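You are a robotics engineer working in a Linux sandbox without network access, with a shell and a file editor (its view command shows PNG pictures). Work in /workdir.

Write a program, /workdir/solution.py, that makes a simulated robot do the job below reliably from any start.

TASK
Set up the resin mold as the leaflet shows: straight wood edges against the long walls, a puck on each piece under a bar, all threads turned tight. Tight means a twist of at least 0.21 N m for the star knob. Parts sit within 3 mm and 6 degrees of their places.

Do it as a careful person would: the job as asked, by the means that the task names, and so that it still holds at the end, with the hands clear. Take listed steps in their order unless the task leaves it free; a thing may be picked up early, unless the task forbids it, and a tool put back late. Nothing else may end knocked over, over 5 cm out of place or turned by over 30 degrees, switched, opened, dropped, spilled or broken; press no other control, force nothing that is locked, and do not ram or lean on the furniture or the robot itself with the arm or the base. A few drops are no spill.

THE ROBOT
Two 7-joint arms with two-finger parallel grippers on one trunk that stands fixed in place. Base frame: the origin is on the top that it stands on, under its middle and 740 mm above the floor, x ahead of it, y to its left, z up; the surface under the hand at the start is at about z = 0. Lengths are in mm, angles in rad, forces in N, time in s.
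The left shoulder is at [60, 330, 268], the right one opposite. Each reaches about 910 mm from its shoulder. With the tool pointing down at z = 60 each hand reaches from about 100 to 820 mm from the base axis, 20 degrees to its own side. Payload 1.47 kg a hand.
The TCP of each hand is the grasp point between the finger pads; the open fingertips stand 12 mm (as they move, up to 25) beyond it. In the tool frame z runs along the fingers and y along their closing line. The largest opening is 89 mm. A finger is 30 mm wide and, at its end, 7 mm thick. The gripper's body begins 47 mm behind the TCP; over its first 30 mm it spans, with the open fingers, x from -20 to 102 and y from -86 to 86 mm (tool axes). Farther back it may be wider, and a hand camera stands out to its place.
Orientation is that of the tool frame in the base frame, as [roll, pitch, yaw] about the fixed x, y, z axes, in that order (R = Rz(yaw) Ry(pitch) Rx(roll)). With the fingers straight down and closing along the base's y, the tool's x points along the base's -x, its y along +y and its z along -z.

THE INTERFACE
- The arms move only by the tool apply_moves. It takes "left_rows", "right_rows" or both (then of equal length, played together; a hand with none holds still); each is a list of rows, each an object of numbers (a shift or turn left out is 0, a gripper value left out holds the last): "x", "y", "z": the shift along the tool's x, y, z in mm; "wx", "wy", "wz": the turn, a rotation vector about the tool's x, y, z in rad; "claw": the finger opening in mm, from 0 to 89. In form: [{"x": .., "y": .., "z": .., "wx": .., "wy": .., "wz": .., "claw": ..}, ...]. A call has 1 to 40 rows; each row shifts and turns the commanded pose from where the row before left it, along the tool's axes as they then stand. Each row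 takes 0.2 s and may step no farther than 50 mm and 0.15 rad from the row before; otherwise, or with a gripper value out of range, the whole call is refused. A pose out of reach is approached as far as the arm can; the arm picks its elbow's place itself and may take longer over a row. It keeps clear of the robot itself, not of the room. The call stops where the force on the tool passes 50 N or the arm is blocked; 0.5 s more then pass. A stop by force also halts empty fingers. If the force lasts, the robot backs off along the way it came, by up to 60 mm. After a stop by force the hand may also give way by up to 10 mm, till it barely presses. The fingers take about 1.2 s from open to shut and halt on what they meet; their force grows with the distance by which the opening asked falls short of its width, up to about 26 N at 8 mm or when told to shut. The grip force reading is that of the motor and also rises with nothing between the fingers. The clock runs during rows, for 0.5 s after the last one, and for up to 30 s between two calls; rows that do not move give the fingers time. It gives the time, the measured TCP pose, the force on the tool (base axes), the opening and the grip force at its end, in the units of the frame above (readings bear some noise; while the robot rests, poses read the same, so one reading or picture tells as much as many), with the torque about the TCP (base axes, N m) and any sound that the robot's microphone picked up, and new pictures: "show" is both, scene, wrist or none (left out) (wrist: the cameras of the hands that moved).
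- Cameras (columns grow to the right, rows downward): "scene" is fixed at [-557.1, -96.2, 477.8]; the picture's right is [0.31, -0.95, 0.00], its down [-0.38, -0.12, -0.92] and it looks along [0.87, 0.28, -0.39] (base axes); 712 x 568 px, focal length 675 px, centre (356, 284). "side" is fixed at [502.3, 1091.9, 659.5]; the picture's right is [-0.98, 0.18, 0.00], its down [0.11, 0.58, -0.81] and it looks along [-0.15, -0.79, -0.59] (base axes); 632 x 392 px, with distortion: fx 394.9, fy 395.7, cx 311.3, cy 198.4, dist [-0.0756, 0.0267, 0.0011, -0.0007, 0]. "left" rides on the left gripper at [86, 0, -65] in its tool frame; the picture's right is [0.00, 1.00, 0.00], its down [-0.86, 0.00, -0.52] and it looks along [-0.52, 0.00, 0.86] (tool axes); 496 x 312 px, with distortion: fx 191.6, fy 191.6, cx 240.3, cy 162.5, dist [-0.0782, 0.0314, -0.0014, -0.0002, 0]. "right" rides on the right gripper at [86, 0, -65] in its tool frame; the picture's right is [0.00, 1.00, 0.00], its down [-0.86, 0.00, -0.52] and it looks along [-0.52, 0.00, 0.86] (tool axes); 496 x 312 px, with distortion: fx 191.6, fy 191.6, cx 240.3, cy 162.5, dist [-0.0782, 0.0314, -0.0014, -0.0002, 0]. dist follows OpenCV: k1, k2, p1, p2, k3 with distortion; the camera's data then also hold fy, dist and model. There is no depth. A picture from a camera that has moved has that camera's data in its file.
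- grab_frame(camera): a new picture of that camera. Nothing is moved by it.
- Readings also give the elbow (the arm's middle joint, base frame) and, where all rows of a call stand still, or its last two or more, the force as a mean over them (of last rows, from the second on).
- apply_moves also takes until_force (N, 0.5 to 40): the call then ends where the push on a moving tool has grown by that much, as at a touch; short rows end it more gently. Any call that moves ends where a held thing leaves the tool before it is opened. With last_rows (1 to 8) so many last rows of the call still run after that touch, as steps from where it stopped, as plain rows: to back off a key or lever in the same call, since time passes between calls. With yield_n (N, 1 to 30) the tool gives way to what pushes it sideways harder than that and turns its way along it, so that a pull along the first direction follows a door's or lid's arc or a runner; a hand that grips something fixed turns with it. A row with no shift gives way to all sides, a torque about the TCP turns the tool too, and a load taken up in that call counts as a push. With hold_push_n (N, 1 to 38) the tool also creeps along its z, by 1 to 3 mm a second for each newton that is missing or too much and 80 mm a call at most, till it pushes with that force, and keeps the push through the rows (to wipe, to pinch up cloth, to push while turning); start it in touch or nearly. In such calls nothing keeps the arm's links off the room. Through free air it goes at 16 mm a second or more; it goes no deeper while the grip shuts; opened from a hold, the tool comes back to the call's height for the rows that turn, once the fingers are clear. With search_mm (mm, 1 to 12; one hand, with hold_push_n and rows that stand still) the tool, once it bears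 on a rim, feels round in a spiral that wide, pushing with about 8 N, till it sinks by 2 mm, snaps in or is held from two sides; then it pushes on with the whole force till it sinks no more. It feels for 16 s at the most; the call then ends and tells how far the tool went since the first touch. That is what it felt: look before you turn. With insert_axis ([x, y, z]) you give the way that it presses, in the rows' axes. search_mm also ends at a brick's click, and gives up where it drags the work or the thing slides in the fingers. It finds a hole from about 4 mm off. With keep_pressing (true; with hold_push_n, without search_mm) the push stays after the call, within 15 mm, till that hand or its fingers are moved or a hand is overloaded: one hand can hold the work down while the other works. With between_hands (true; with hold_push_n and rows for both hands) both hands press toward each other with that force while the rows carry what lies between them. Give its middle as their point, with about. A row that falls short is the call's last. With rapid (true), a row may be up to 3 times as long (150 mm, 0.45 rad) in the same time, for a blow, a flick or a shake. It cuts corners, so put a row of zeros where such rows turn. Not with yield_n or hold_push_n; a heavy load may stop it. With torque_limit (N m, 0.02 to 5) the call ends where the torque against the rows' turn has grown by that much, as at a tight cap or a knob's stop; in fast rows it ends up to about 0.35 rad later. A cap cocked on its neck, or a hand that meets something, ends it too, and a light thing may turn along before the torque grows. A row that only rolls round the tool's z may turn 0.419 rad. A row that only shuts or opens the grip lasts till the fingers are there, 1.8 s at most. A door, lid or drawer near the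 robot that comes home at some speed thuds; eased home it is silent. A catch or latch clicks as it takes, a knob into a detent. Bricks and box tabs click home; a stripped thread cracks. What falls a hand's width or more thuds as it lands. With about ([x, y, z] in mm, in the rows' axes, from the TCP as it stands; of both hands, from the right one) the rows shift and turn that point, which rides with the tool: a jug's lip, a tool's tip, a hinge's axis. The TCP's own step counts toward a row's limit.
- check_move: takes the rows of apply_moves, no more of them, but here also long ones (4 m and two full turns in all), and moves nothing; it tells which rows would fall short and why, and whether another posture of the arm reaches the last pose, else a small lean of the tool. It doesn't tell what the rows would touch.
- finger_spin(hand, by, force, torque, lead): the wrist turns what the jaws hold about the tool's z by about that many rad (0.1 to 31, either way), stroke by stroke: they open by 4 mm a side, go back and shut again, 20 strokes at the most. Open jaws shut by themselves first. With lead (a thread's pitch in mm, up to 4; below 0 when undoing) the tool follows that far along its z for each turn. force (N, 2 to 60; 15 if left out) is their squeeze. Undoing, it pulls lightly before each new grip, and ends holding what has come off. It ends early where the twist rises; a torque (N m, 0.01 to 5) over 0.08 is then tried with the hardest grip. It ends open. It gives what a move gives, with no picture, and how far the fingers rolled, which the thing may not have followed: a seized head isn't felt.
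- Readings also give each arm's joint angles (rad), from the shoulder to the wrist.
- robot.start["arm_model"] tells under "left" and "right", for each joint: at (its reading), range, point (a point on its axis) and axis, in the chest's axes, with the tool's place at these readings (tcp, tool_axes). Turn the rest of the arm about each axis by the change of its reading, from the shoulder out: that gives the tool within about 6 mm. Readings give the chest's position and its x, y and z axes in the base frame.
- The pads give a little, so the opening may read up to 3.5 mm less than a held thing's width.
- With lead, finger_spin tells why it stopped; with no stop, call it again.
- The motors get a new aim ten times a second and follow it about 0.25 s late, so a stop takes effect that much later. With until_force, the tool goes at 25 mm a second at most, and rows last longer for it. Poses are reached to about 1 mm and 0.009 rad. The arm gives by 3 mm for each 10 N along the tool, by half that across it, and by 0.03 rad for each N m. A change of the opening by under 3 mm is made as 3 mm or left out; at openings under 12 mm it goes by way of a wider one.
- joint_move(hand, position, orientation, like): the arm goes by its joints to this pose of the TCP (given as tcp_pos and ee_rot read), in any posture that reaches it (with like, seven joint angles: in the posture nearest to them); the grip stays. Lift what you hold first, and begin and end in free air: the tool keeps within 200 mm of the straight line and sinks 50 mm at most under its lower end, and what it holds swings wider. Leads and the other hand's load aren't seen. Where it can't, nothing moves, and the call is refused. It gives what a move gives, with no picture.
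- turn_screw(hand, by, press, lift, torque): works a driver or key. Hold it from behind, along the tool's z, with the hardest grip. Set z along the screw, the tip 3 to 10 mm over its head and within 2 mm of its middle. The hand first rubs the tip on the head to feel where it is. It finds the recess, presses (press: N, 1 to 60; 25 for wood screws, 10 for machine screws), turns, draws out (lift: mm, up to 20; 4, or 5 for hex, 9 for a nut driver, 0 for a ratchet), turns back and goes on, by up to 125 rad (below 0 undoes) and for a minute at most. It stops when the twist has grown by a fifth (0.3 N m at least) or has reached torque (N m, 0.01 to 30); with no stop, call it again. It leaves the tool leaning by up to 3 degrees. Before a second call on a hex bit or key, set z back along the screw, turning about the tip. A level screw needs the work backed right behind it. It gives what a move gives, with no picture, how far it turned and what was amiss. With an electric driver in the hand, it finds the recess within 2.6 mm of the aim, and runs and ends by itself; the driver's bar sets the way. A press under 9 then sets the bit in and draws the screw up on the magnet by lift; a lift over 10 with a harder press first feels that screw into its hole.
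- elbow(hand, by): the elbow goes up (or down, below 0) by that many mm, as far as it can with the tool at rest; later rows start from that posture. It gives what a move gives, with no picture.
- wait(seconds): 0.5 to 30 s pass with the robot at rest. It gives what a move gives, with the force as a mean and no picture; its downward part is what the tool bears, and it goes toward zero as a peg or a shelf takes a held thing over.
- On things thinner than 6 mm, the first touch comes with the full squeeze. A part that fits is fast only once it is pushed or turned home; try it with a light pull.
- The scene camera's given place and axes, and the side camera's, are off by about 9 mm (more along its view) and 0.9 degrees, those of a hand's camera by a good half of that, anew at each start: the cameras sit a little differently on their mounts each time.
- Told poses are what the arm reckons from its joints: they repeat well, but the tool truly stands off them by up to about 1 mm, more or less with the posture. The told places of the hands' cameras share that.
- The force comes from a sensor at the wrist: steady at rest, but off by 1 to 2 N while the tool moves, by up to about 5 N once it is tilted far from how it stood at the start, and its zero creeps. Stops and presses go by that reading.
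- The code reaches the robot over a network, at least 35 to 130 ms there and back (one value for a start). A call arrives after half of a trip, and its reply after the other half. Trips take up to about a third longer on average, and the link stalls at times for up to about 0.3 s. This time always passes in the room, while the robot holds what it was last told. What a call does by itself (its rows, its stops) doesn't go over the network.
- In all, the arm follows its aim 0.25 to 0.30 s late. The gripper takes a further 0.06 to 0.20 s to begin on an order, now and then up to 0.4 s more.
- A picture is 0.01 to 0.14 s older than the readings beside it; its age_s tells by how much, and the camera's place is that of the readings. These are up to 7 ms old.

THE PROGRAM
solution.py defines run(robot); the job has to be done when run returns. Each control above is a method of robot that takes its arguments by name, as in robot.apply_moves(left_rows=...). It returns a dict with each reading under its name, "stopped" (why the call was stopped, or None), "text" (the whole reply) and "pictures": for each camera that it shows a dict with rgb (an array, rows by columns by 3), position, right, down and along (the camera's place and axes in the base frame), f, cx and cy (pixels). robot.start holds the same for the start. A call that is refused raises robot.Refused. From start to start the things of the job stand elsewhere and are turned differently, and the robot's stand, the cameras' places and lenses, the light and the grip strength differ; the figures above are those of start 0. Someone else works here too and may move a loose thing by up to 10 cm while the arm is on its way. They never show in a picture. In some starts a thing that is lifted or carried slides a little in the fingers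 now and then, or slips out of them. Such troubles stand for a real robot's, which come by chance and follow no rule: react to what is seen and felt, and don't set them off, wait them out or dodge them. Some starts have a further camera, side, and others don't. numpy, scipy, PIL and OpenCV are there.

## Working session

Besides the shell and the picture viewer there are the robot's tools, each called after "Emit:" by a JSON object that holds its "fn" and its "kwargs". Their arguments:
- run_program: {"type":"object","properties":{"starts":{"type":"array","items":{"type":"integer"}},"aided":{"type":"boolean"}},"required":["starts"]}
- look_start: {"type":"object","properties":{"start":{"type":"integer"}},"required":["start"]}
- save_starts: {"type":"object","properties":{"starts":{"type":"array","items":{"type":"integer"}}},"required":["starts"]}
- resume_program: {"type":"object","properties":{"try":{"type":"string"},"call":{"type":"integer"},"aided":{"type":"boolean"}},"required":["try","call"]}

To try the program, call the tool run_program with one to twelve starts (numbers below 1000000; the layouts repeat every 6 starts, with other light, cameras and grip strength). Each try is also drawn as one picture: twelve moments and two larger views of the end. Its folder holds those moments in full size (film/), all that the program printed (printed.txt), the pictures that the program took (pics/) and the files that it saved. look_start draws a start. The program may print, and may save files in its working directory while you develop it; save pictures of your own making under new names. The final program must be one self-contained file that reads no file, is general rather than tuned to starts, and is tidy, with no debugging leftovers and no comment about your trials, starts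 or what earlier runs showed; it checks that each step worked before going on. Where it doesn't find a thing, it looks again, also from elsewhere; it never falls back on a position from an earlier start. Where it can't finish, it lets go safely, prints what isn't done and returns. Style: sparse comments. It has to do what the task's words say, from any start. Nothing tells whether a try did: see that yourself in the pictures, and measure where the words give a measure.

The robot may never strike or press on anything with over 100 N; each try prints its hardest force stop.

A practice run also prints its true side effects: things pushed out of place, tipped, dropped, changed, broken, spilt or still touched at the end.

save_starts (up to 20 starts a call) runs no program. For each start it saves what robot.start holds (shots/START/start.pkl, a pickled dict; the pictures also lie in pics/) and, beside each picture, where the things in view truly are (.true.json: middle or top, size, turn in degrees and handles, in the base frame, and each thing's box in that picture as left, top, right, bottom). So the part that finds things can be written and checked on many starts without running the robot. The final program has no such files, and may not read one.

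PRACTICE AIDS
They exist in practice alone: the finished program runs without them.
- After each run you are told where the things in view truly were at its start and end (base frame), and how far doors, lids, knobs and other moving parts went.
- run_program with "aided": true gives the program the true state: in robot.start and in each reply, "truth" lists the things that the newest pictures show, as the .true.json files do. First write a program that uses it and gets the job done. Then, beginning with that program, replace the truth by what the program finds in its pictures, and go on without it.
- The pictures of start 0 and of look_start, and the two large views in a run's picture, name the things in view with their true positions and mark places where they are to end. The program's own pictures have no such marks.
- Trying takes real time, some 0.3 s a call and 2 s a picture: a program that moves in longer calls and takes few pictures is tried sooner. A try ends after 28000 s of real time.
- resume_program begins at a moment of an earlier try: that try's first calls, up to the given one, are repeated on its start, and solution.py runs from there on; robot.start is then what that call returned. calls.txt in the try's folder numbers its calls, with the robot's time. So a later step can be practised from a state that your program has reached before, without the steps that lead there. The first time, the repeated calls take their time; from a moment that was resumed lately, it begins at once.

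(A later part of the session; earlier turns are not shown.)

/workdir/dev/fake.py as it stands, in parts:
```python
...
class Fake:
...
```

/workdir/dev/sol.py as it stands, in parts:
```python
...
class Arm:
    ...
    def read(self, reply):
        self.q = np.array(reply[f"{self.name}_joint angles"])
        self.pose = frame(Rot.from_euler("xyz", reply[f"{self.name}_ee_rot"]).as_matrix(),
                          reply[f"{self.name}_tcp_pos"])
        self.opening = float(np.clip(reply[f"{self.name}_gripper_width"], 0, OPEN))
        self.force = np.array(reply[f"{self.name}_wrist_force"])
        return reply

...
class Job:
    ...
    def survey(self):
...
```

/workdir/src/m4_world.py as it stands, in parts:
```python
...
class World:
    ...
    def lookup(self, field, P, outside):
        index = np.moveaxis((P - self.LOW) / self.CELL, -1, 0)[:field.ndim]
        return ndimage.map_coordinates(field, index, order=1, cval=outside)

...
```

```bash
cd /workdir; cat src/m6_job.py
```

```text
# ---------------------------------------------------------------- grasps

HOVER = 100.0  # height of a carried part's underside, and of empty fingertips
WOOD_GAP = 16.0  # room for a finger between a wall and a piece of wood

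# Per kind: offset of the best grip, heights of the fingertips above its underside, greatest tilt for fitting it.
GRIPS = {LONG: (0, (18, 27), 0.3), CROSS: (0, (18, 27), 0.3), WALNUT: (10, (10,), 0.3), MAPLE: (-10, (10,), 0.3),
         PUCK: (0, (3.5,), 0.6), BAR: (0, (2,), 0.3), KNOB: (0, (6,), 0)}


class Grasp:
    """A tool pose in a part's frame."""

    def __init__(self, kind, offset, flip, tilt, low, play):
        middle, lows, most_tilt = GRIPS[kind]
        y = kind.points[abs(kind.points[:, 0] - middle - offset) < 15, 1]
        self.width, self.opening = np.ptp(y), np.ptp(y) + 2 * play
        tips = (middle + offset, (y.max() + y.min()) / 2, low + 15 * np.sin(tilt))
        self.pose = tool_pose(tips, flip, tilt) @ at(z=-reach_of_tips(self.width))
        self.fits = tilt <= most_tilt and abs(offset) <= 0.26 * kind.half[0]
        self.cost = 4 * abs(offset) / kind.half[0] + 4 * tilt + (low != lows[0]) + (6 - play) / 3


def grasps(kind):
    offsets = np.array([0, -0.125, 0.125, -0.25, 0.25, -0.45, 0.45]) * kind.half[0] if kind.ways else [0]
    if kind in (WALNUT, MAPLE):
        offsets = np.r_[offsets[:3], np.array([-34, -20, 20, 34]) - GRIPS[kind][0]]
    options = itertools.product(offsets, (0, np.pi)[:1 + (kind.ways == 1)], (0, 0.26, 0.52, 0.75), GRIPS[kind][1], (6, 3))
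    return sorted((Grasp(kind, *option) for option in options), key=lambda g: g.cost)


def raised(T, by):
    return at(z=by) @ T


class Stop:
    """Where a hand takes or leaves a part: the part's pose and the arm's postures from above it down to it."""

    def __init__(self, cost, pose, track, thing):
        self.cost, self.pose, self.track, self.thing = cost, pose, track, thing


# ---------------------------------------------------------------- the job

class Job:
    def __init__(self, robot):
        self.robot = robot
        self.arms = [Arm(robot, name) for name in ("left", "right")]
        self.world = World([arm.chain.shoulder for arm in self.arms])
        for arm, other in zip(self.arms, self.arms[::-1]):
            arm.world, arm.other = self.world, other
        self.active = self.arms[0]
        self.views = []
        self.grasps = {kind: grasps(kind) for kind in GRIPS}

    # Getting about

    def make_room(self, arm, postures):
        """Parks the other arm if it is near the way through these postures."""
        other = arm.other
        way = np.concatenate([np.linspace(a, b, 6) for a, b in zip([arm.q, *postures], postures)])
        C, r = arm.chain.balls(way, arm.outer_balls())

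        def room(q):
            D, s = other.chain.balls(q[None], other.outer_balls())
            moving = norm(D[0] - other.chain.shoulder) > 170
            return ((norm(C[:, :, None] - D[0, moving]) - s[moving]).min(2) - r).min()

        if room(other.q) > 90 and arm.gap(way, True, True).min() > min(25, arm.gap(way, True).min() - 1):
            return
        options = []
        for yaw, radius in itertools.product(np.radians(np.arange(-165, 180, 15)), (300, 400)):
            T = tool_pose(other.chain.shoulder + rz(yaw) @ [radius, 0, 50], yaw)
            found = other.station([T]) if other.hand_gap(T, OPEN) > 30 else None
            if found:
                q, now = found[1][0], other.q
                other.q = q
                tight = crowding(arm.gap(way, True, True).min())
                other.q = now
                outside = max(0, -self.world.lookup(self.world.inset, T[:3, 3], -200)) / 100
                options.append((found[0] + 2 * tight + outside + crowding(room(q) / 4), q))
        for _, q in sorted(options, key=lambda o: o[0])[:4]:
            try:
                other.route(q)
            except Trouble:
                continue
            return other.travel(q)

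    def go(self, arm, goal, later=()):
        self.make_room(arm, [goal, *later])
        arm.travel(goal)
        self.active = arm

    def visit(self, options, parking=True):
        """Brings a hand to the cheapest of the (cost, arm, pose) options that it can reach."""
        best = None
        for cost, arm, T in sorted(options, key=lambda o: o[0]):
            if best and cost > best[0] - 0.5:
                break
            found = arm.station([T], other=not parking) if arm.hand_gap(T, arm.opening) > 25 else None
            if found and arm.gap(found[1], True, not parking)[0] > 20 and (not best or cost + found[0] < best[0]):
                best = cost + found[0], arm, found[1][0]
        if best is None:
            raise Trouble("there is no free pose to look from")
        if parking:
            self.go(best[1], best[2])
        else:
            best[1].travel(best[2])
        return best[1]

    # Looking

    def look(self, arm):
        self.views.append(arm.look())
        return self.views[-1]

    def look_at(self, point, distance=280, arms=None, heading=None):
        options = []
        for arm, yaw, tilt, far in itertools.product(
                arms or self.arms, np.arange(12) * np.pi / 6, (0.5, 0.25, 0, -0.25), (1, 1.3)):
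            R = tool_pose((0, 0, 0), yaw, tilt)
            camera = R @ CAMERA
            T = frame(R[:3, :3], np.r_[point[:2], 10] - camera[:3, 3] - far * distance * camera[:3, 2])
            aside = 0 if heading is None else 3 * (1 - np.cos(yaw - heading))
            options.append((4 * (0.5 - tilt) + 4 * (far - 1) + aside + (arm is not self.active), arm, T))
        return self.look(self.visit(options))

    def look_around(self, headings, spot):
        """Pictures from above everything, over table that has been seen."""
        for yaw, arm in itertools.product(headings, self.arms):
            self.world.map_table(self.views)
            side = np.sign(arm.chain.shoulder[1])
            places = grid((200, -80), (500, 400), 40).reshape(-1, 2)
            try:
                self.visit([(norm(p - spot) / 40, arm, tool_pose((p[0], side * p[1], 380), -side * yaw))
                            for p in places], parking=False)
            except Trouble:
                continue
            self.look(arm)

    def survey(self):
        world = self.world
        for arm in self.arms:
            self.views.append(View(self.robot.start["pictures"][arm.name], arm))
            arm.claw(OPEN)
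            if arm.pose[2, 3] < 345:
                arm.glide(raised(arm.pose, 350 - arm.pose[2, 3]))
        for spot in ((320, 160), (440, 80), (240, 280)):
            self.look_around(np.radians([150, 60, -30, -120]), spot)
            found = detect(self.views, BASE, ((-100, -900), (1000, 900)), lambda P: P[..., 2] < 0)
            if found and found[0][0] > 1.2:
                world.base = calibrate(self.views, found[0][1], self.arms)[0]
                world.leaflet = find_leaflet(self.views, world.base)
                if world.leaflet is not None:
                    break
        else:
            raise Trouble("the base or the leaflet was not found")
        if world.base[:2, 1] @ world.leaflet[:2, 1] < 0:
            world.base = world.base @ at(yaw=np.pi)
        self.update_parts()
        for arm in self.arms:
            for k, distance in enumerate((215, 260, 215, 260)):
                try:
                    self.look_at(world.base[:3, 3], distance, [arm], yaw_of(world.base) + k * np.pi / 2)
                except Trouble:
                    continue
        world.base = calibrate(self.views, world.base, self.arms)[0]
        self.take_stock()

    def update_parts(self):
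        """Keeps the parts that are certain, and seeks the others in the pictures at hand."""
        world = self.world
        world.parts = [p for p in world.parts if p.sure]
        if world.surveying:
            world.map_table(self.views)
        inside = world.cells[world.inset > 0]
        hints = []
        for kind, slots in STEPS:
            missing = len(slots) - sum(p.kind is kind for p in world.parts)
            for score, T in detect(self.views, kind, (inside.min(0), inside.max(0)), world.taken) if missing else ():
                if missing and score > 0.9 and world.taken(apply(T, lifted(kind.inside, 1))).mean() < 0.15:
                    world.parts.append(self.settle(kind, T))
                    missing -= 1
                elif missing:
                    hints.append(T[:2, 3])
        if world.surveying:
            world.map_clutter(self.views)
        return hints

    def settle(self, kind, T):
        """A detection refined in its best pictures."""
        def quality(view):
            return view.closeness(T[:2, 3]) * np.prod(shares(view, kind, T)[:2])

        views = sorted(self.views, key=quality)[-3:]
        T = right_way_round(views, kind, T)
        part = Part(kind, fit_pose(views, kind, T, [3, 3, 0, 0, 0, 0.04 * bool(kind.ways)], (3, 2, 2))[0])
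        part.sure = quality(views[-1]) > 0.4
        return part

    def take_stock(self, near=None):
        """Looks until every part has been seen from close by."""
        world, tried = self.world, []
        total = sum(len(slots) for _, slots in STEPS)
        for _ in range(30):
            hints = self.update_parts()
            spots = [p.pose[:2, 3] for p in world.parts if not p.sure]
            if len(world.parts) < total:
                cells = world.cells[::12, ::12][world.inset[::12, ::12] > 40]
                cells = cells[np.min([norm(cells - s[:2]) for s in world.shoulders], 0) < 850]
                spots += hints + sorted(cells, key=lambda c: norm(c - (world.base[:2, 3] if near is None else near)))
            spots = [s for s in spots if all(norm(s - t) > 110 for t in tried)]
            if not spots:
                break
            group = [p.pose[:2, 3] for p in world.parts if not p.sure and norm(p.pose[:2, 3] - spots[0]) < 200]
            tried.append((spots[0] + np.mean(group + spots[:1], 0)) / 2)
            try:
                self.look_at(tried[-1])
            except Trouble:
                continue
        for part in world.parts:
            part.sure = True
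        world.surveying = False

    # Planning

    def stop(self, arm, grasp, pose, opening, thing, skip, extra=()):
        """Plans the way down to a part's pose; extra tool poses must be reached afterwards."""
        T = pose @ grasp.pose
        if norm(T[:2, 3] - arm.chain.shoulder[:2]) > 950 or not len(arm.chain.postures(T, 40)):
            return None
        rise = HOVER - pose[2, 3]
        gap = min(arm.hand_gap(raised(T, h), opening, skip) for h in np.r_[0, 10, np.linspace(20, rise, 5)])
        if gap < 1 or arm.hand_gap(raised(T, rise), OPEN, skip) < 3:
            return None
        found = arm.station([raised(T, rise), T, *extra])
        return found and Stop(found[0] + max(0, 5 - gap) / 2, pose, found[1], thing)

    def take_stop(self, arm, grasp, parts):
        stops = [self.stop(arm, grasp, p.pose @ turn, grasp.opening, p, (p,)) for p in parts for turn in p.kind.turns()]
        return min(filter(None, stops), key=lambda s: s.cost, default=None)

    def leave_stop(self, arm, grasp, kind, slots, part):
        stops = []
        for slot, turn in itertools.product(slots, kind.turns()):
            pose, extra = self.world.base @ slot, ()
            if kind in (WALNUT, MAPLE):
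                extra = push_poses(pose, kind, grasp.pose)
                pose = pose @ at(y=WOOD_GAP)
            stops.append(self.stop(arm, grasp, pose @ turn, grasp.width + 5, slot, (part,), extra))
        return min(filter(None, stops), key=lambda s: s.cost, default=None)

    def direct_plan(self, kind, parts, slots):
        """The cheapest way for one hand to take one of the parts straight to one of the slots."""
        best = None
        for grasp in self.grasps[kind]:
            if best and grasp.cost > best[0] - 2:
                break
            for arm in self.arms if grasp.fits else ():
                take = self.take_stop(arm, grasp, parts)
                leave = take and self.leave_stop(arm, grasp, kind, slots, take.thing)
                if leave:
                    cost = grasp.cost + take.cost + leave.cost + (arm is not self.active)
                    if not best or cost < best[0]:
                        best = cost, arm, grasp, take, leave
        return best and best[1:]

    def free_spots(self, part):
        """Poses on bare table with room for the hand all round, the handiest first."""
        world, kind = self.world, part.kind
        cells = world.cells[::3, ::3][world.inset[::3, ::3] > 50]
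        reach = np.array([norm(cells - s[:2]) for s in world.shoulders])
        cost = norm(cells - part.pose[:2, 3]) / 300 + (np.maximum(0, abs(reach - 470) - 170).sum(0)) / 150
        ground = lifted(world.cells, 5)
        room = np.minimum(world.distance(ground, (part,)), world.inset)
        spots = []
        for yaw in np.arange(0, 2 * np.pi, np.pi / 6) if kind.ways else [0]:
            outline = lifted(rim(rectangle(*2 * kind.half), 12)[0], 0) @ rz(yaw).T
            least = world.lookup(room, lifted(cells, 0)[:, None] + outline, 0).min(1)
            turn = 0.3 * (1 - np.cos(yaw - yaw_of(part.pose)))
            spots += [(c + turn + max(0, 60 - g) / 30, at(*p, 0, yaw)) for c, g, p in zip(cost, least, cells) if g > 28]
        return [T for _, T in sorted(spots, key=lambda s: s[0])]

    def fetch_plan(self, kind, parts, slots):
        """A way to move one of the parts to a spot from which it can go straight to a slot."""
        spots = {}
        for grasp, arm in itertools.product(self.grasps[kind], self.arms):
            take = self.take_stop(arm, grasp, parts)
            if not take:
                continue
            part = take.thing
            if part not in spots:
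                spots[part] = self.free_spots(part)
            tested = []
            for spot in spots[part][:600]:
                if len(tested) == 4:
                    break
                if any(norm(between(spot, T) * [1, 1, 1, 0, 0, 60]) < 70 for T in tested):
                    continue
                stops = [self.stop(arm, grasp, spot @ turn, grasp.opening, None, (part,)) for turn in kind.turns()]
                leave = min(filter(None, stops), key=lambda s: s.cost, default=None)
                if leave:
                    tested.append(spot)
                    was, part.pose = part.pose, spot
                    onward = not slots or self.direct_plan(kind, [part], slots)
                    part.pose = was
                    if onward:
                        return arm, grasp, take, leave
        return None

    # Handling

    def confirm(self, part, view, turn):
        """Measures a loose part anew; anything unexpected is trouble."""
        kind = part.kind
        seen, coloured, bare = shares(view, kind, part.pose)
        T, spread, count = fit_pose([view], kind, part.pose, [3, 3, 0, 0, 0, 0.04 * bool(kind.ways)], (8, 4, 2, 2))
        if shares(view, kind, T)[1] < 0.7 or count < 10:
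            part.sure = False
            raise Trouble(f"the {kind.name} is not where it was")
        if not kind.ways:
            T = at(*T[:3, 3], yaw_of(part.pose))
        part.pose = T
        return T @ turn

    def take(self, arm, grasp, stop, later):
        part = stop.thing
        turn = inv(part.pose) @ stop.pose
        self.go(arm, stop.track[0], [stop.track[-1], *later])
        if arm.opening < OPEN - 4:
            arm.claw(OPEN)
        view = self.look(arm)
        T = self.confirm(part, view, turn) @ grasp.pose
        if right_way_round([view], part.kind, part.pose) is not part.pose:
            part.pose = part.pose @ at(yaw=np.pi)
            raise Trouble(f"the {part.kind.name} lies the other way round")
        arm.claw(grasp.opening)
        arm.glide(raised(T, 50), raised(T, 36))
        T = self.confirm(part, self.look(arm), turn) @ grasp.pose
        if arm.hand_gap(T, grasp.opening, (part,)) < 0:
            raise Trouble(f"there is no room for the fingers beside the {part.kind.name}")
        if arm.move(raised(T, 28), T, size=4, until_force=6):
            part.sure = False
            raise Trouble(f"the fingers met something beside the {part.kind.name}")
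        arm.claw(0)
        if not -4.5 < arm.opening - grasp.width < 2.5:
            part.sure = False
            raise Trouble(f"the {part.kind.name} was not gripped")
        part.pose = part.pose @ turn
        arm.held, arm.in_hand = part, inv(grasp.pose)
        arm.glide(raised(T, 10), raised(T, HOVER), size=15)

    def measure_held(self, arm, view):
        kind = arm.held.kind
        sigma = [2, 0.5, 1.5, 0.004, 0.02, 0.008] if kind.ways else [2, 0.5, 1, 0, 0, 0]
        T, spread, count = fit_pose([view], kind, view.tool @ arm.in_hand, sigma, (8, 4, 2, 2))
        print("   held", between(view.tool @ arm.in_hand, T).round(3), spread.round(3), count)
        arm.in_hand = inv(view.tool) @ T

    def measure_base(self, view):
        T, spread, count = fit_pose([view], BASE, self.world.base, [1, 1, 0, 0, 0, 0.01], (6, 3, 2), True)
        print("   base", between(self.world.base, T).round(3), spread.round(3), count)
        for part in self.world.parts:
            if part.slot is not None:
                part.pose = T @ inv(self.world.base) @ part.pose
        self.world.base = T

    def leave(self, arm, grasp, stop):
        world, part, slot = self.world, arm.held, stop.thing
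        kind = part.kind
        on_base = inv(world.base) @ stop.pose
        self.go(arm, stop.track[0], stop.track[-1:])
        entry = 0 if slot is None else ENTRY[kind] - stop.pose[2, 3]
        for height in (entry + 4, entry + 3):
            view = self.look(arm)
            self.measure_held(arm, view)
            if slot is not None:
                self.measure_base(view)
            goal = stop.pose if slot is None else world.base @ on_base
            T = goal @ inv(arm.in_hand)
            print("   off", between(raised(T, arm.pose[2, 3] - T[2, 3]), arm.pose).round(3))
            arm.glide(raised(T, height + 5), raised(T, height), size=10)
        seat = 14 if kind is KNOB and slot is not None else 0
        short = self.lower(arm, raised(T, seat))
        print("   short", short, arm.force)
        if short > 2:
            raise Trouble(f"the {kind.name} did not go in")
        if seat:
            self.tighten(arm)
        else:
            arm.claw(grasp.width + 5)
        part.pose, part.slot, arm.held = goal, slot, None
        if kind in (WALNUT, MAPLE) and slot is not None:
            self.push_home(arm, part, grasp)
        arm.glide(raised(arm.pose, 10), raised(T, HOVER - goal[2, 3]), size=15)
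        view = self.look(arm)
        T, spread, count = fit_pose([view], kind, part.pose, [2, 2, 0, 0, 0, 0.03 * bool(kind.ways)], (6, 3, 2))
        print("   left at", between(part.pose, T).round(3), count)

    def lower(self, arm, T):
        """Goes down till something is felt, slowly at first and at last; returns the height left above T."""
        drop = arm.pose[2, 3] - T[2, 3]
        marks = [drop, max(drop - 7, 3), 3, -4]
        rows = []
        for a, b, size in zip(marks, marks[1:], (1, 4, 1)):
            rows += arm.steps(raised(T, a), raised(T, b), size) if a > b else []
        arm.rows(rows[:40], until_force=6)
        return arm.pose[2, 3] - T[2, 3]

    def push_home(self, arm, part, grasp):
        """One finger pushes the wood against its wall; the other one stays outside the mold."""
        goal = self.world.base @ part.slot
        above, beside, home = push_poses(goal, part.kind, grasp.pose)
        arm.glide(raised(arm.pose, 10), raised(arm.pose, 40), size=15)
        arm.claw(OPEN)
        arm.glide(above)
        if arm.move(beside, size=4, until_force=6):
            raise Trouble(f"a finger met something beside the {part.kind.name}")
        print("   push", arm.move(home, size=1.5, until_force=4), between(home, arm.pose).round(2), arm.force)
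        arm.glide(at(*goal[:3, 1] * 3) @ arm.pose)
        part.pose = goal

    def tighten(self, arm):
        for _ in range(6):
            reply = arm.read(self.robot.finger_spin(hand=arm.name, by=31, force=15, torque=0.3, lead=1.0))
            print("   spin", arm.pose[:3, 3].round(1), reply["stopped"], reply["text"][:300])
            if reply["stopped"]:
                break

    def advance(self, kind, slots):
        """Moves one part of the kind onward."""
        parts = [p for p in self.world.parts if p.kind is kind and p.slot is None]
        plan = self.direct_plan(kind, parts, slots) or self.fetch_plan(kind, parts, slots)
        if not plan:
            raise Trouble(f"no hand can take a {kind.name}")
        arm, grasp, take, leave = plan
        print(kind.name, arm.name, take.pose[:2, 3].round(), "->", leave.pose[:2, 3].round(), "slot" if leave.thing is not None else "spot",
              round(grasp.cost, 1), round(take.cost, 1), round(leave.cost, 1))
        self.take(arm, grasp, take, leave.track[[0, -1]])
        self.leave(arm, grasp, leave)

    def open_slots(self, slots):
        return [s for s in slots if not any(p.slot is s for p in self.world.parts)]


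ENTRY = {LONG: STUD_TOP, CROSS: 54, WALNUT: 54, MAPLE: 54, PUCK: 54, BAR: STUD_TOP, KNOB: STUD_TOP}


def push_poses(goal, kind, grip):
    """Tool poses that bring one open finger down behind a piece of wood and push it to the goal."""
    R = frame(grip[:3, :3])
    top = kind.outline[:, 1].max()
    tips = [(GRIPS[kind][0], top - OPEN / 2 + dy, z + 15 * abs(grip[2, 0]))
            for dy, z in ((WOOD_GAP + 3, 50), (WOOD_GAP + 3, 13), (-0.5, 13))]
    return [goal @ at(*p) @ R @ at(z=-reach_of_tips(OPEN)) for p in tips]
```

```bash
cd /workdir; cat dev/fake.py dev/rec.py dev/t1.py dev/data.py dev/x_survey.py tools/build.py tools/grid.py tools/truth.py
```

```text
"""Offline stand-in robot: kinematics, crude contacts, flat rendering."""
import sys,pickle; sys.path.insert(0,'/workdir/tools'); sys.path.insert(0,'/workdir/dev')
from sol import *
from truth import truth
NAMES={'mold base':BASE,'long wall':LONG,'cross wall':CROSS,'walnut piece':WALNUT,'maple piece':MAPLE,'red puck':PUCK,'clamp bar':BAR}
COL={BASE:(205,200,188),LONG:(35,105,150),CROSS:(35,105,150),WALNUT:(92,58,36),MAPLE:(205,172,112),PUCK:(170,32,26),BAR:(185,182,175),KNOB:(42,40,40)}
def true_parts(T):
    out=[]
    for t in T:
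        k=NAMES.get(t['name'])
        if k: out.append(Part(k,at(*t['centre'][:2],t['centre'][2]-t['size'][2]/2,np.radians(t['yaw']+(90 if k in(CROSS,BAR) else 0)))))
    return out
def overlap(a,b,gap):
    return min(b.kind.distance(apply(inv(b.pose)@a.pose,lifted(a.kind.points,3))).min(),a.kind.distance(apply(inv(a.pose)@b.pose,lifted(b.kind.points,3))).min())<gap
class Layout: pass
def layout(n):
    """n<6: the practice layouts; else random ones of the same family."""
    rng=np.random.default_rng(n); L=Layout(); src=n%6
    P=true_parts(truth(src)); base=[p for p in P if p.kind is BASE][0]; P=[p for p in P if p is not base]
    th=np.radians(45 if src==3 else -45)   # direction of the room wall
    T0=at(*base.pose[:2,3],0,th-np.pi/2)
    if (base.pose[:2,1]@[np.cos(th),np.sin(th)])<0: base.pose=base.pose@at(yaw=np.pi)
    T=T0
    if n>=6:
        for _ in range(2000):
            th=np.radians(rng.choice([-45,45,-45,45,-30,30,0,-60,60])+rng.normal()*3); r=rng.uniform(380,520); a=rng.normal(-th*.5,.15)
            T=at(r*np.cos(a),r*np.sin(a),0,th-np.pi/2); S=apply(inv(T),np.array([[60,330,0],[60,-330,0],[0,0,0.]]))
            if S[:,1].max()<190 and S[:,1].min()>-470 and abs(S[:,0]).max()<720: break
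        base.pose=T@at(yaw=rng.uniform(-.12,.12))
    L.table=T; L.base=base; S=apply(inv(T),np.array([[60,330,0],[60,-330,0],[0,0,0.]])); L.front=min(-380,S[:,1].min()-90); L.back=370
    L.leaflet=T@at(rng.uniform(-30,30),rng.uniform(160,185),0,rng.uniform(-.15,.15))
    L.junk=[(apply(T,np.array([x,y,0.])),r,h,c) for x,y,r,h,c in [(-690,300,42,225,(215,205,190)),(-590,305,42,215,(215,150,70)),(-420,320,24,45,(50,45,45)),(330,320,14,75,(190,175,60)),(390,320,20,70,(150,140,30)),(460,325,24,45,(45,40,55))]]
    if src==3 and n<6: L.junk=[(p+(T[:3,0]*230 if i<2 else 0),r,h,c) for i,(p,r,h,c) in enumerate(L.junk)]
    L.junk=[j for j in L.junk if min(norm(j[0][:2]-s) for s in ([60,330],[60,-330]))>130]
    W=World([np.array([60,330,268.]),np.array([60,-330,268.])]); W.leaflet=L.leaflet
    def fits(p,others,gap=7):
        X=apply(p.pose,lifted(p.kind.points,5)); Y=apply(inv(T),X)
        return (W.stand_distance(X).min()>2 and W.leaflet_distance(X).min()>12 and not any(overlap(p,o,gap) for o in others+[base]) and min(norm(p.pose[:2,3]-s) for s in ([60,330],[60,-330]))<815
          and Y[:,1].min()>L.front+20 and all(norm(X[:,:2]-j[0][:2]).min()>j[1]+40 for j in L.junk) and BASE.distance(apply(inv(base.pose),X)).min()>15)
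    L.fits=fits
    def scatter(p,M,spread,turn):
        for i in range(3000):
            p.pose=at(*(rng.normal(size=2)*spread*(1+i/100)))@M@at(yaw=rng.normal()*turn)
            if fits(p,done): break
        done.append(p)
    done=[]
    if n>=6:
        for p in P: scatter(p,T@inv(T0)@p.pose@at(yaw=np.pi*(rng.random()<.2)),22,.15)
    else: done=P
    for x in (-110,-40,30,100): scatter(Part(KNOB,None),T@at(x,-155),15,1)
    L.parts=done; return L
class Fake:
    class Refused(Exception): pass
    def __init__(s,n,trouble=0):
        s.rng=np.random.default_rng(n+999); s.L=layout(n); d=pickle.load(open(f'/workdir/shots/{n%52 if n<6 else 1+n%2}/start.pkl','rb')); s.t=0; s.n=0; s.hits={}; s.trouble=trouble
        s.C={h:Chain(d,h) for h in ('left','right')}; s.q={h:np.array(d[h+'_joint angles']) for h in s.C}; s.w={h:89. for h in s.C}; s.held={h:None for h in s.C}
        s.mount={h:s.rng.normal(size=6)*[3,3,6,.006,.006,.006] for h in s.C}; s.proto=d['pictures']['left']; s.npic=0
        if n>=6:
            for h,sg in (('left',1),('right',-1)):
                for _ in range(200):
                    p=s.L.table[:3,3]+[s.rng.normal()*50,sg*210+s.rng.normal()*50,s.rng.uniform(290,360)]; Q=s.C[h].postures(tool_pose(p,np.pi))
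                    if len(Q) and apply(inv(s.L.table),p)[1]<220 and norm(p[:2]-s.C[h].shoulder[:2])>300: s.q[h]=Q[(abs(Q[:,2])+abs(Q[:,4])).argmin()]; break
        s.W=World([c.shoulder for c in s.C.values()]); s.W.leaflet=s.L.leaflet; s.W.base=s.L.base.pose; s.W.parts=s.L.parts; pass
        nrm=s.L.table[:2,1]; s.W.wall=np.r_[nrm,nrm@s.L.table[:2,3]+s.L.back+15]; s.W.clutter=np.full((2,2,2),999.)
        s.start=s.reply(); s.start.update(arm_model=d['arm_model'],pictures={h:s.render(h) for h in s.C}); s.start['chest position']=d['chest position']
    def T(s,h): return s.C[h].pose(s.q[h])
    def reply(s,stopped=None,text=''):
        s.n+=1; r={'stopped':stopped,'text':text,'time_s':s.t,'pictures':{}}
        for h in s.C:
            T=s.T(h); r.update({h+'_tcp_pos':list(T[:3,3]+s.rng.normal(size=3)*.2),h+'_ee_rot':list(Rot.from_matrix(T[:3,:3]).as_euler('xyz')),h+'_wrist_force':[0,0,0],h+'_torque':[0,0,0],h+'_gripper_width':s.w[h],h+'_finger_force':26 if s.held[h] else 0,h+'_joint angles':list(s.q[h])})
        return r
    def carry(s,h):
        if s.held[h]: s.held[h][0].pose=s.T(h)@s.held[h][1]
    def check(s,h,why):
        c=s.C[h]; B=hand_balls(s.w[h]); C,r=c.balls(s.q[h][None],B); k=np.r_[c.link,np.full(len(B),6)]>0; C,r=C[0,k],r[k]
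        skip=[s.held[h][0]] if s.held[h] else []; skip+=[p for p in s.L.parts if getattr(p,"placed",False) and p.kind in(WALNUT,MAPLE,KNOB)]
        o='left' if h=='right' else 'right'; D,q=s.C[o].balls(s.q[o][None],hand_balls(s.w[o]))
        for name,g in (('world',s.W.distance(C,skip)-r),('table',C[:,2]-r),('arm',(norm(C[:,None]-D[0])-q).min(1)-r),('junk',np.min([post_distance(C,*j[0][:2],j[1],j[2]) for j in s.L.junk],0)-r)):
            if g.min()<-.7: s.hits.setdefault((name,why,h),(s.n,round(g.min(),1),C[g.argmin()].round().tolist(),r[g.argmin()]))
    def support(s,p):
        X=inv(s.L.base.pose)@p.pose
        if BASE.distance(X[:3,3]*[1,1,0])>0: return 0
        for k,slots in STEPS:
            if k is p.kind:
                for S in slots:
                    d=inv(S)@X
                    if norm(d[:2,3])<(25 if k in(WALNUT,MAPLE) else 4 if k is PUCK else 1.2): return 78 if k is KNOB and not getattr(p,"placed",False) else S[2,3]
        return 54 if p.kind in(CROSS,WALNUT,MAPLE,PUCK) else 79
    def set_claw(s,h,w):
        T=s.T(h)
        if s.held[h] and w>s.w[h]+1:
            p=s.held[h][0]; s.held[h]=None; z=s.support(p)
            if p.pose[2,3]-z>3: s.hits[('drop',p.kind.name,h)]=(s.n,p.pose[2,3]-z)
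            p.pose=at(*p.pose[:2,3],z,yaw_of(p.pose)); p.placed=z>0
        elif s.held[h]: return
        elif w<s.w[h]:
            for p in s.L.parts:
                X=np.concatenate([apply(inv(T)@p.pose,lifted(p.kind.points,z)) for z in (p.kind.height,p.kind.height-4)]); X=X[(abs(X[:,0])<15)&(abs(X[:,1])<s.w[h]/2+1)&(X[:,2]<reach_of_tips(s.w[h])+2)]
                if len(X)>2 and np.ptp(X[:,1])>w:
                    G=inv(T)@p.pose; a=(yaw_of(G)+np.pi/2)%np.pi-np.pi/2 if p.kind.ways else 0
                    s.held[h]=p,at(y=-(X[:,1].max()+X[:,1].min())/2)@at(yaw=-a)@G; s.w[h]=np.ptp(X[:,1])-1; s.carry(h); return
        s.w[h]=w
    def shove(s,h):
        if s.held[h]: return
        B=hand_balls(s.w[h]); X=apply(s.T(h),B[:,:3])
        for p in s.L.parts:
            if getattr(p,"placed",False) and p.kind in(WALNUT,MAPLE):
                Y=apply(inv(p.pose),X); k=(abs(Y[:,0])<49)&(Y[:,2]<24)&(Y[:,1]>0)
                if k.any():
                    d=(Y[k,1]-B[k,3]-np.interp(Y[k,0],p.kind.outline[:1:-1,0],p.kind.outline[:1:-1,1])).min()
                    if d<0: p.pose=p.pose@at(y=d)
    def apply_moves(s,left_rows=None,right_rows=None,until_force=None,hold_push_n=None,**k):
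        h='left' if left_rows else 'right'; rows=left_rows or right_rows; T=s.T(h); s.t+=.7
        if len(rows)>40: raise s.Refused('too many rows')
        if hold_push_n: rows=rows+[{'z':1}]*30
        for r in rows:
            v=np.array([r.get(a,0) for a in ('x','y','z','wx','wy','wz')],float); s.t+=.2
            if norm(v[:3])>50 or norm(v[3:])>.15: raise s.Refused('row too long')
            T=T@twist(v); q0=s.q[h]; s.q[h]=s.C[h].follow(s.q[h],T); s.carry(h)
            if 'claw' in r: s.set_claw(h,r['claw']); s.t+=.8
            s.shove(h); s.check(h,'rows')
            if s.C[h].slack(s.q[h])<0: s.hits[('limit',h)]=s.n
            if s.held[h]:
                p=s.held[h][0]; d=s.support(p)-p.pose[2,3]
                if d>1.5 and (T[:3,:3]@v[:3])[2]<-.05:
                    s.q[h]=s.C[h].follow(s.q[h],at(z=d-.5)@T); s.carry(h)
                    if not(until_force or hold_push_n): s.hits[('ram',p.kind.name)]=s.n
                    return s.reply(None if hold_push_n else 'force')
        return s.reply()
    def joint_move(s,hand,position,orientation,like):
        q0=s.q[hand]; s.t+=1+abs(np.subtract(like,q0)).max()*1.3
        for q in np.linspace(q0,like,20): s.q[hand]=q; s.check(hand,'joint')
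        s.carry(hand); return s.reply()
    def wait(s,seconds): s.t+=seconds; return s.reply()
    def finger_spin(s,hand,by,force=15,torque=None,lead=0):
        s.t+=abs(by); T=s.T(hand); K=[p for p in s.L.parts if p.kind is KNOB and norm(p.pose[:2,3]-T[:2,3])<4]; s.held[hand]=None; s.w[hand]=38.
        if not K: return s.reply(None,'no stop')
        d=min(by/6.283*lead,K[0].pose[2,3]-64); K[0].placed=True; K[0].pose=at(z=-d)@K[0].pose; s.q[hand]=s.C[hand].follow(s.q[hand],at(z=-d)@T)
        return s.reply('tight' if K[0].pose[2,3]<64.01 else None,'')
    def grab_frame(s,camera): s.npic+=1; return {'pictures':{camera:s.render(camera)},'stopped':None}
    def render(s,h):
        told=s.T(h)@CAMERA; cam=told@twist(s.mount[h]); eye=cam[:3,3]; p=s.proto; v=View.__new__(View); v.lens=[p['f'],p['cx'],p['cy']]+list(p['dist'][:4]); im=np.zeros((624,992,3),np.uint8); im[:]=(105,62,40); Ci=inv(cam)
        def poly(P,col):
            if not (apply(Ci,P)[:,2]>5).any(): return
            X=apply(Ci,P)
            for n in ((1,0,1.7),(-1,0,1.7),(0,1,1.1),(0,-1,1.1)):
                d=X@n
                if (d>=0).all(): continue
                if (d<=0).all(): return
                Y=[]
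                for i in range(len(X)):
                    j=(i+1)%len(X)
                    if d[i]>=0: Y.append(X[i])
                    if (d[i]>=0)!=(d[j]>=0): Y.append(X[i]+(X[j]-X[i])*d[i]/(d[i]-d[j]))
                X=np.array(Y)
            x=X/np.maximum(X[:,2:],1e-6); y=np.roll(x,-1,0); m=1+int(norm(x-y).max()*12); x=(x[:,None]+(y-x)[:,None]*(np.arange(m)/m)[:,None]).reshape(-1,3)
            cv2.fillPoly(im,[np.int32((v.project(x,np.eye(4))*2+.5)*16)],[float(c) for c in col],cv2.LINE_8,4)
        def prism(T,O,z0,z1,col,bores=None):
            e=apply(inv(T),eye); A,B=O,np.roll(O,-1,0); N=unit(B-A)[:,::-1]*[1,-1]
            for i in sorted(np.nonzero(((e[:2]-A)*N).sum(1)>0)[0],key=lambda i:-norm(e[:2]-(A[i]+B[i])/2)):
                poly(apply(T,np.array([[*A[i],z0],[*B[i],z0],[*B[i],z1],[*A[i],z1]])),np.array(col)*(.7+.1*N[i,0]))
            poly(apply(T,lifted(O,z1 if e[2]>z1 else z0)),col)
            if bores is not None:
                for b in bores.reshape(-1,16,2): poly(apply(T,lifted(b,z1)),np.array(col)*.35)
        L=s.L; poly(apply(L.table,np.array([[-2000,L.back+15,-740],[2000,L.back+15,-740],[2000,L.back+15,1500],[-2000,L.back+15,1500.]])),(190,185,170))
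        poly(apply(L.table,np.array([[-820,L.front,0],[820,L.front,0],[820,L.back,0],[-820,L.back,0.]])),(112,140,108))
        poly(apply(L.leaflet,np.array([[-180,0,1],[180,0,1],[180,210,1],[-180,210,1.]])),(170,165,150)); prism(L.base.pose,BASE.outline,0,14,COL[BASE])
        jobs=[]
        def add(c,f,*a,layer=0): jobs.append((-layer,norm(c[:2]-eye[:2]),len(jobs),f,a))
        held=[x[0] for x in s.held.values() if x]
        for q in L.parts:
            c=apply(q.pose,np.clip(apply(inv(q.pose),eye)*[1,1,0],[*-q.kind.half,0],[*q.kind.half,0]))
            add(c,prism,q.pose,q.kind.outline,q.kind.foot,q.kind.height,COL[q.kind],q.kind.bores,layer=6 if q in held else {BAR:2,KNOB:4}.get(q.kind,0)*getattr(q,"placed",False))
        walls=[q for q in L.parts if getattr(q,"placed",False) and q.kind is LONG]
        for x,y in STUDS: add(apply(L.base.pose,np.array([x,y,0.])),prism,L.base.pose@at(x,y),circle(3,10),64 if any(getattr(q,"placed",False) and q.kind is BAR and (inv(L.base.pose)@q.pose)[0,3]*x>0 for q in L.parts) else 54 if any((inv(L.base.pose)@q.pose)[1,3]*y>0 for q in walls) else 14,79,(150,148,142),layer=3)
        for c,r,hh,col in L.junk+[(np.array([60,330,0.]),63,10,(220,218,210)),(np.array([60,-330,0.]),63,10,(220,218,210)),(np.zeros(3),45,85,(110,108,104))]: add(c,prism,at(*c),circle(r,14),0,hh,col,layer=hh>100)
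        for c,r,z0,z1,col in [((60,330),46,10,330,(220,218,210)),((60,-330),46,10,330,(220,218,210)),((-5,0),15,105,900,(50,52,62))]: add(np.array(c),prism,at(*c),circle(r,14),z0,z1,col,layer=5)
        add(np.zeros(2),prism,at(-20),rectangle(180,54),85,105,(35,35,42),layer=4.5)
        add(L.leaflet[:3,3],poly,apply(L.leaflet,np.array([[-212,0,0],[212,0,0],[212,140,262],[-212,140,262.]])),(200,192,175),layer=.5)
        for j in sorted(jobs,key=lambda j:j[:3],reverse=True): j[3](*j[4])
        for sg in (1,-1): prism(s.T(h)@frame(DOWN,(0,sg*(s.w[h]/2+4),reach_of_tips(s.w[h]))),rectangle(30,7),0,60,(22,22,20))
        im=cv2.GaussianBlur(cv2.resize(im,(496,312),interpolation=cv2.INTER_AREA),(0,0),.6)+s.rng.normal(size=(312,496,3))*1.5
        return dict(p,rgb=np.uint8(im.clip(0,255)),position=told[:3,3],right=told[:3,0],down=told[:3,1],along=told[:3,2])
    def score(s):
        bad=[]
        for k,slots in STEPS:
            for S in slots:
                e=min(norm((inv(s.L.base.pose@S)@p.pose)[:3,3]) for p in s.L.parts if p.kind is k)
                if e>2: bad.append((k.name,round(e,1)))
        return bad
def sheet(views,name,cols=4,scale=1):
    ims=[np.uint8(v.rgb if hasattr(v,'rgb') else v) for v in views]; ims+=[0*ims[0]]*(-len(ims)%cols)
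    cv2.imwrite(f'/workdir/view/{name}.png',cv2.resize(np.vstack([np.hstack(ims[i:i+cols]) for i in range(0,len(ims),cols)]),None,fx=scale,fy=scale,interpolation=cv2.INTER_AREA)[...,::-1])
import pickle, time
class Rec:
    """Dev wrapper: logs calls, keeps pictures."""
    def __init__(s, robot):
        s._r=robot; s.Refused=robot.Refused; s.start=dict(robot.start); s.log=[]; s.pics=[]; s.w={}; s.n=0
        if 'arm_model' not in s.start: s.start['arm_model']=pickle.load(open('/workdir/shots/0/start.pkl','rb'))['arm_model']
        s.t=s.start['time_s']; s.note(s.start); s.f=open('trace.txt','w')
    def note(s,r):
        s.t=r.get('time_s',s.t)
        for h in ('left','right'):
            if h+'_gripper_width' in r: s.w[h]=r[h+'_gripper_width']
            if h in (r.get('pictures') or {}): s.pics.append((h,r['pictures'][h],s.w.get(h,89),s.t,r.get('truth')))
        if r.get('truth'): s.truth=r['truth']
    def __getattr__(s,name):
        def call(**k):
            t=time.time(); r=getattr(s._r,name)(**k); s.note(r); s.n+=1; s.last=r
            h=k.get('hand') or k.get('camera') or ('left' if 'left_rows' in k else 'right' if 'right_rows' in k else '')
            opt={a:(len(b) if 'rows' in a and isinstance(b,list) else b) for a,b in k.items() if a not in('hand','position','orientation','like','camera')}
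            line=f"{s.n} t={s.t:.1f} {name} {h} {opt} real={time.time()-t:.1f}"
            if h and h+'_tcp_pos' in r: line+=f" p={r[h+'_tcp_pos']} F={r[h+'_wrist_force']} T={r[h+'_torque']} w={r[h+'_gripper_width']} g={r[h+'_finger_force']} q={[round(v,2) for v in r[h+'_joint angles']]}"
            if 'like' in k: line+=f" like={[round(v,2) for v in k['like']]}"
            if r.get('stopped'): line+=f" STOP {r['stopped']}"
            if name in('finger_spin',) or 'search_mm' in k or 'sound' in r.get('text','') or 'heard' in r.get('text',''): line+=' TEXT '+' | '.join(l for l in r['text'].splitlines() if not l.startswith(('left_','right_','chest','time_s')))
            print(line,file=s.f,flush=True)
            return r
        return call
    def save(s): pickle.dump(s.pics,open('pics.pkl','wb'))
from data import *
import time,traceback
for n in map(int,sys.argv[1:]):
    t=time.time(); r=Fake(n); job=Job(r)
    try:
        job.survey(); print('survey',r.n,r.npic,round(r.t),round(time.time()-t,1),len(job.world.parts),max(min(norm(p.pose[:2,3]-q.pose[:2,3]) for q in r.L.parts if q.kind is p.kind) for p in job.world.parts))
        sheet([drawmap(job.world,extra=r.L.parts)],'a',1)
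        for kind,slots in STEPS:
            while job.open_slots(slots): t0=time.time(); job.advance(kind,job.open_slots(slots)); print('  took',round(time.time()-t0,1))
    except Trouble as e: traceback.print_exc()
    print(n,r.n,r.npic,round(r.t),r.hits,round(time.time()-t,1),r.score())
from fake import *
class A:
    def __init__(s,n): s.name=n; s.mount=np.zeros(6); s.green=np.array([115.,140,112]); s.opening=89
def load(run):
    arms={h:A(h) for h in ('left','right')}; V=[]
    for h,p,w,t,tr in pickle.load(open(f'/workdir/runs/{run}/pics.pkl','rb')):
        arms[h].opening=w; V.append(View(p,arms[h])); V[-1].t=t; V[-1].green=arms[h].green
    return V,list(arms.values())
RUNS=['010_start%d'%s for s in (12,33,9,10,32,49)]
def lay(run): return true_parts(truth(int(run.split('start')[1])%6))
np.set_printoptions(precision=3,suppress=True,linewidth=170)
def drawmap(W,V=None,extra=(),k=.5,lo=(-300,-800),hi=(1150,850)):
    c=grid(lo,hi,1/k); P=lifted(c,1.); im=np.zeros(c.shape[:2]+(3,),np.uint8)
    im[W.lookup(W.inset,P,-1)>0]=(60,60,60); im[W.lookup(np.float32(W.bare),P,0)>.5]=(90,150,90)
    if W.clutter is not None:
        h=W.lookup(np.float32((W.clutter<0).sum(2)),P,0); m=h>.3; im[m]=np.c_[np.minimum(255,120+h[m]*8),h[m]*9,h[m]*0]
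        im[abs(W.leaflet_distance(P))<2]=(255,255,255); im[abs(c@W.wall[:2]-W.wall[2])<2]=(255,0,255)
    im[abs(W.stand_distance(P))<2]=(200,200,255)
    im=np.ascontiguousarray(im)
    for parts,col in ((extra,(255,255,0)),(W.parts+[Part(BASE,W.base)],(0,255,255))):
        for p in parts: cv2.polylines(im,[np.int32((apply(p.pose,lifted(p.kind.outline,0))[:,:2]-lo)[:,::-1]*k)],True,col)
    return im.transpose(1,0,2)[::-1]
def run(robot):
    import sys; sys.path.insert(0,'/workdir/dev')
    from rec import Rec
    robot=Rec(robot)
    try:
        job=Job(robot); job.look_around()
    finally: robot.save()
import glob,sys
# build.py [extra files appended]; writes solution.py and dev/sol.py (library without extras)
src=''.join(open(f).read() for f in sorted(glob.glob('/workdir/src/m*.py')))
open('/workdir/dev/sol.py','w').write(src)
open('/workdir/solution.py','w').write(src+''.join('\n\n'+open(f).read() for f in sys.argv[1:]))
print(src.count('\n'),'lines')
import sys,cv2,numpy as np
# grid.py out cols scale rot180 files...
out,cols,sc,rot=sys.argv[1],int(sys.argv[2]),float(sys.argv[3]),int(sys.argv[4])
ims=[cv2.imread(f) for f in sys.argv[5:]]
ims=[cv2.resize(i[::-1,::-1] if rot else i,None,fx=sc,fy=sc,interpolation=cv2.INTER_CUBIC if sc>1 else cv2.INTER_AREA) for i in ims]
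h=max(i.shape[0] for i in ims); w=max(i.shape[1] for i in ims)
M=np.zeros((h*((len(ims)+cols-1)//cols),w*cols,3),np.uint8)
for k,i in enumerate(ims):
    i=np.ascontiguousarray(i); cv2.putText(i,sys.argv[5+k].split('/')[-1][:-4],(4,14),0,.45,(0,255,255),1)
    M[k//cols*h:k//cols*h+i.shape[0],k%cols*w:k%cols*w+i.shape[1]]=i
cv2.imwrite(out,M)
import json,glob,sys
def truth(s):
    out=[]
    for f in glob.glob(f'/workdir/shots/{s}/pics/*.true.json'):
        for t in json.load(open(f))['things']:
            t=dict(t); t.pop('box',None)
            if t not in out: out.append(t)
    return sorted(out,key=lambda t:t['name'])
if __name__=='__main__':
    import pickle
    for s in map(int,sys.argv[1:]):
        d=pickle.load(open(f'/workdir/shots/{s}/start.pkl','rb'))
        print('start',s,d['left_tcp_pos'],d['right_tcp_pos'],d['left_joint angles'],d['right_joint angles'],d['pictures']['scene']['position'],d['pictures']['side']['position'])
        print('  '+'; '.join(f"{t['name']} {t['centre'][0]:.0f},{t['centre'][1]:.0f} y{t['yaw']:.0f}" for t in truth(s)))
        print('  ',{(t['name'],tuple(t['size'])) for t in truth(s)}, {k for t in truth(s) for k in t})
```

View /workdir/start0/pics/000_scene.png

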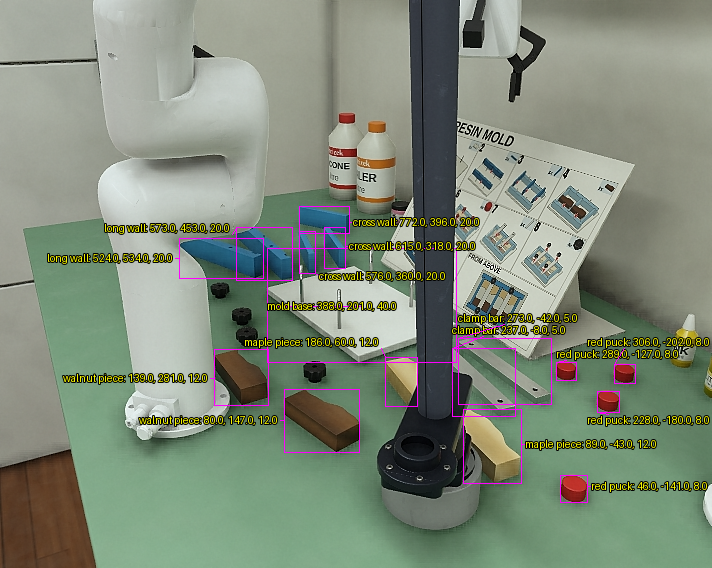

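```bash
cd /workdir; python - <<'E'
import re
s=open('src/m4_world.py').read()
s=s.replace("""        index = np.moveaxis((P - self.LOW) / self.CELL, -1, 0)[:field.ndim]
        return ndimage.map_coordinates(field, index, order=1, cval=outside)""","""        index = ((P - self.LOW) / self.CELL).reshape(-1, 3).T[:field.ndim]
        return ndimage.map_coordinates(field, index, order=1, cval=outside).reshape(P.shape[:-1])""")
open('src/m4_world.py','w').write(s)
E
python tools/build.py; cd dev; timeout 550 python t1.py 0 2>&1 | grep -v "^   \(held\|base\|off\|short\)" | cut -c1-220 | tail -80
```

```text
1296 lines
Traceback (most recent call last):
  File "/workdir/dev/t1.py", line 9, in <module>
    while job.open_slots(slots): t0=time.time(); job.advance(kind,job.open_slots(slots)); print('  took',round(time.time()-t0,1))
                                                 ~~~~~~~~~~~^^^^^^^^^^^^^^^^^^^^^^^^^^^^
  File "/workdir/dev/sol.py", line 1280, in advance
    self.take(arm, grasp, take, leave.track[[0, -1]])
    ~~~~~~~~~^^^^^^^^^^^^^^^^^^^^^^^^^^^^^^^^^^^^^^^^
  File "/workdir/dev/sol.py", line 1170, in take
    self.go(arm, stop.track[0], [stop.track[-1], *later])
    ~~~~~~~^^^^^^^^^^^^^^^^^^^^^^^^^^^^^^^^^^^^^^^^^^^^^^
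  File "/workdir/dev/sol.py", line 932, in go
    arm.travel(goal)
    ~~~~~~~~~~^^^^^^
  File "/workdir/dev/sol.py", line 815, in travel
    for q in self.route(goal):
             ~~~~~~~~~~^^^^^^
  File "/workdir/dev/sol.py", line 779, in route
    raise Trouble(f"the {self.name} arm finds no free way")
sol.Trouble: the left arm finds no free way
survey 51 21 95 215.8 19 0.9661035077912319
long wall left [524. 534.] -> [441. 158.] slot 0.0 2.0 1.8
0 51 21 95 {} 285.7 [('long wall', np.float64(323.4)), ('long wall', np.float64(317.1)), ('cross wall', np.float64(246.6)), ('cross wall', np.float64(138.6)), ('cross wall', np.float64(357.2)), ('walnut piece', np.float6
```

```bash
cd /workdir/dev; cat > p1.py <<'E'
from data import *
import time,cProfile,pstats
r=Fake(0); job=Job(r)
pr=cProfile.Profile(); pr.enable(); job.survey(); pr.disable()
pstats.Stats(pr).sort_stats('cumtime').print_stats(28)
pickle.dump((r,job),open('/tmp/s0.pkl','wb'))
E
nproc; env | grep -i thread; timeout 550 python p1.py 2>&1 | cut -c1-150 | tail -45
```

```text
2
         46229111 function calls (46204077 primitive calls) in 233.700 seconds

   Ordered by: cumulative time
   List reduced from 435 to 28 due to restriction <28>

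   ncalls  tottime  percall  cumtime  percall filename:lineno(function)
        1    0.001    0.001  233.700  233.700 /workdir/dev/sol.py:982(survey)
        1    0.001    0.001  219.879  219.879 /workdir/dev/sol.py:1042(take_stock)
       21    0.004    0.000  185.901    8.852 /workdir/dev/sol.py:935(visit)
       13    0.010    0.001  185.198   14.246 /workdir/dev/sol.py:958(look_at)
       13    0.000    0.000  180.610   13.893 /workdir/dev/sol.py:930(go)
       35    2.721    0.078  177.794    5.080 /workdir/dev/sol.py:744(route)
       13    0.006    0.000  177.039   13.618 /workdir/dev/sol.py:899(make_room)
    22643    0.798    0.000  158.373    0.007 /workdir/dev/sol.py:737(passable)
    16236   36.318    0.002  157.557    0.010 /workdir/dev/sol.py:686(gap)
  1861387   84.997    0.000   84.997    0.000 {method 'reduce' of 'numpy.ufunc' objects}
   792660    0.745    0.000   72.668    0.000 /workdir/dev/sol.py:18(norm)
    17409    0.793    0.000   50.062    0.003 /workdir/dev/sol.py:631(distance)
        7    0.006    0.001   45.105    6.444 /workdir/dev/sol.py:1011(update_parts)
       41    0.031    0.001   41.598    1.015 /workdir/dev/sol.py:481(detect)
    17743    1.142    0.000   33.850    0.002 /workdir/dev/sol.py:605(stand_distance)
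   419683    6.379    0.000   24.719    0.000 /workdir/dev/sol.py:71(box_distance)
   127175    4.672    0.000   21.972    0.000 /workdir/dev/sol.py:558(post_distance)
   607281    0.279    0.000   21.879    0.000 {method 'max' of 'numpy.ndarray' objects}
    17561    0.584    0.000   18.244    0.001 /workdir/dev/sol.py:618(kit_distance)
      202    0.298    0.001   15.431    0.076 /workdir/dev/sol.py:471(best_matches)
    12112   15.111    0.001   15.111    0.001 {filter2D}
   348893    0.630    0.000   12.843    0.000 /workdir/dev/sol.py:121(distance)
      327    0.014    0.000   10.795    0.033 /workdir/dev/sol.py:623(taken)
    58554    2.715    0.000   10.588    0.000 /workdir/dev/sol.py:210(frames)
      243    2.142    0.009   10.423    0.043 /workdir/dev/sol.py:448(evidence)


Traceback (most recent call last):
  File "/workdir/dev/p1.py", line 6, in <module>
    pickle.dump((r,job),open('/tmp/s0.pkl','wb'))
    ~~~~~~~~~~~^^^^^^^^^^^^^^^^^^^^^^^^^^^^^^^^^^
AttributeError: Can't get local object 'layout.<locals>.fits'
```

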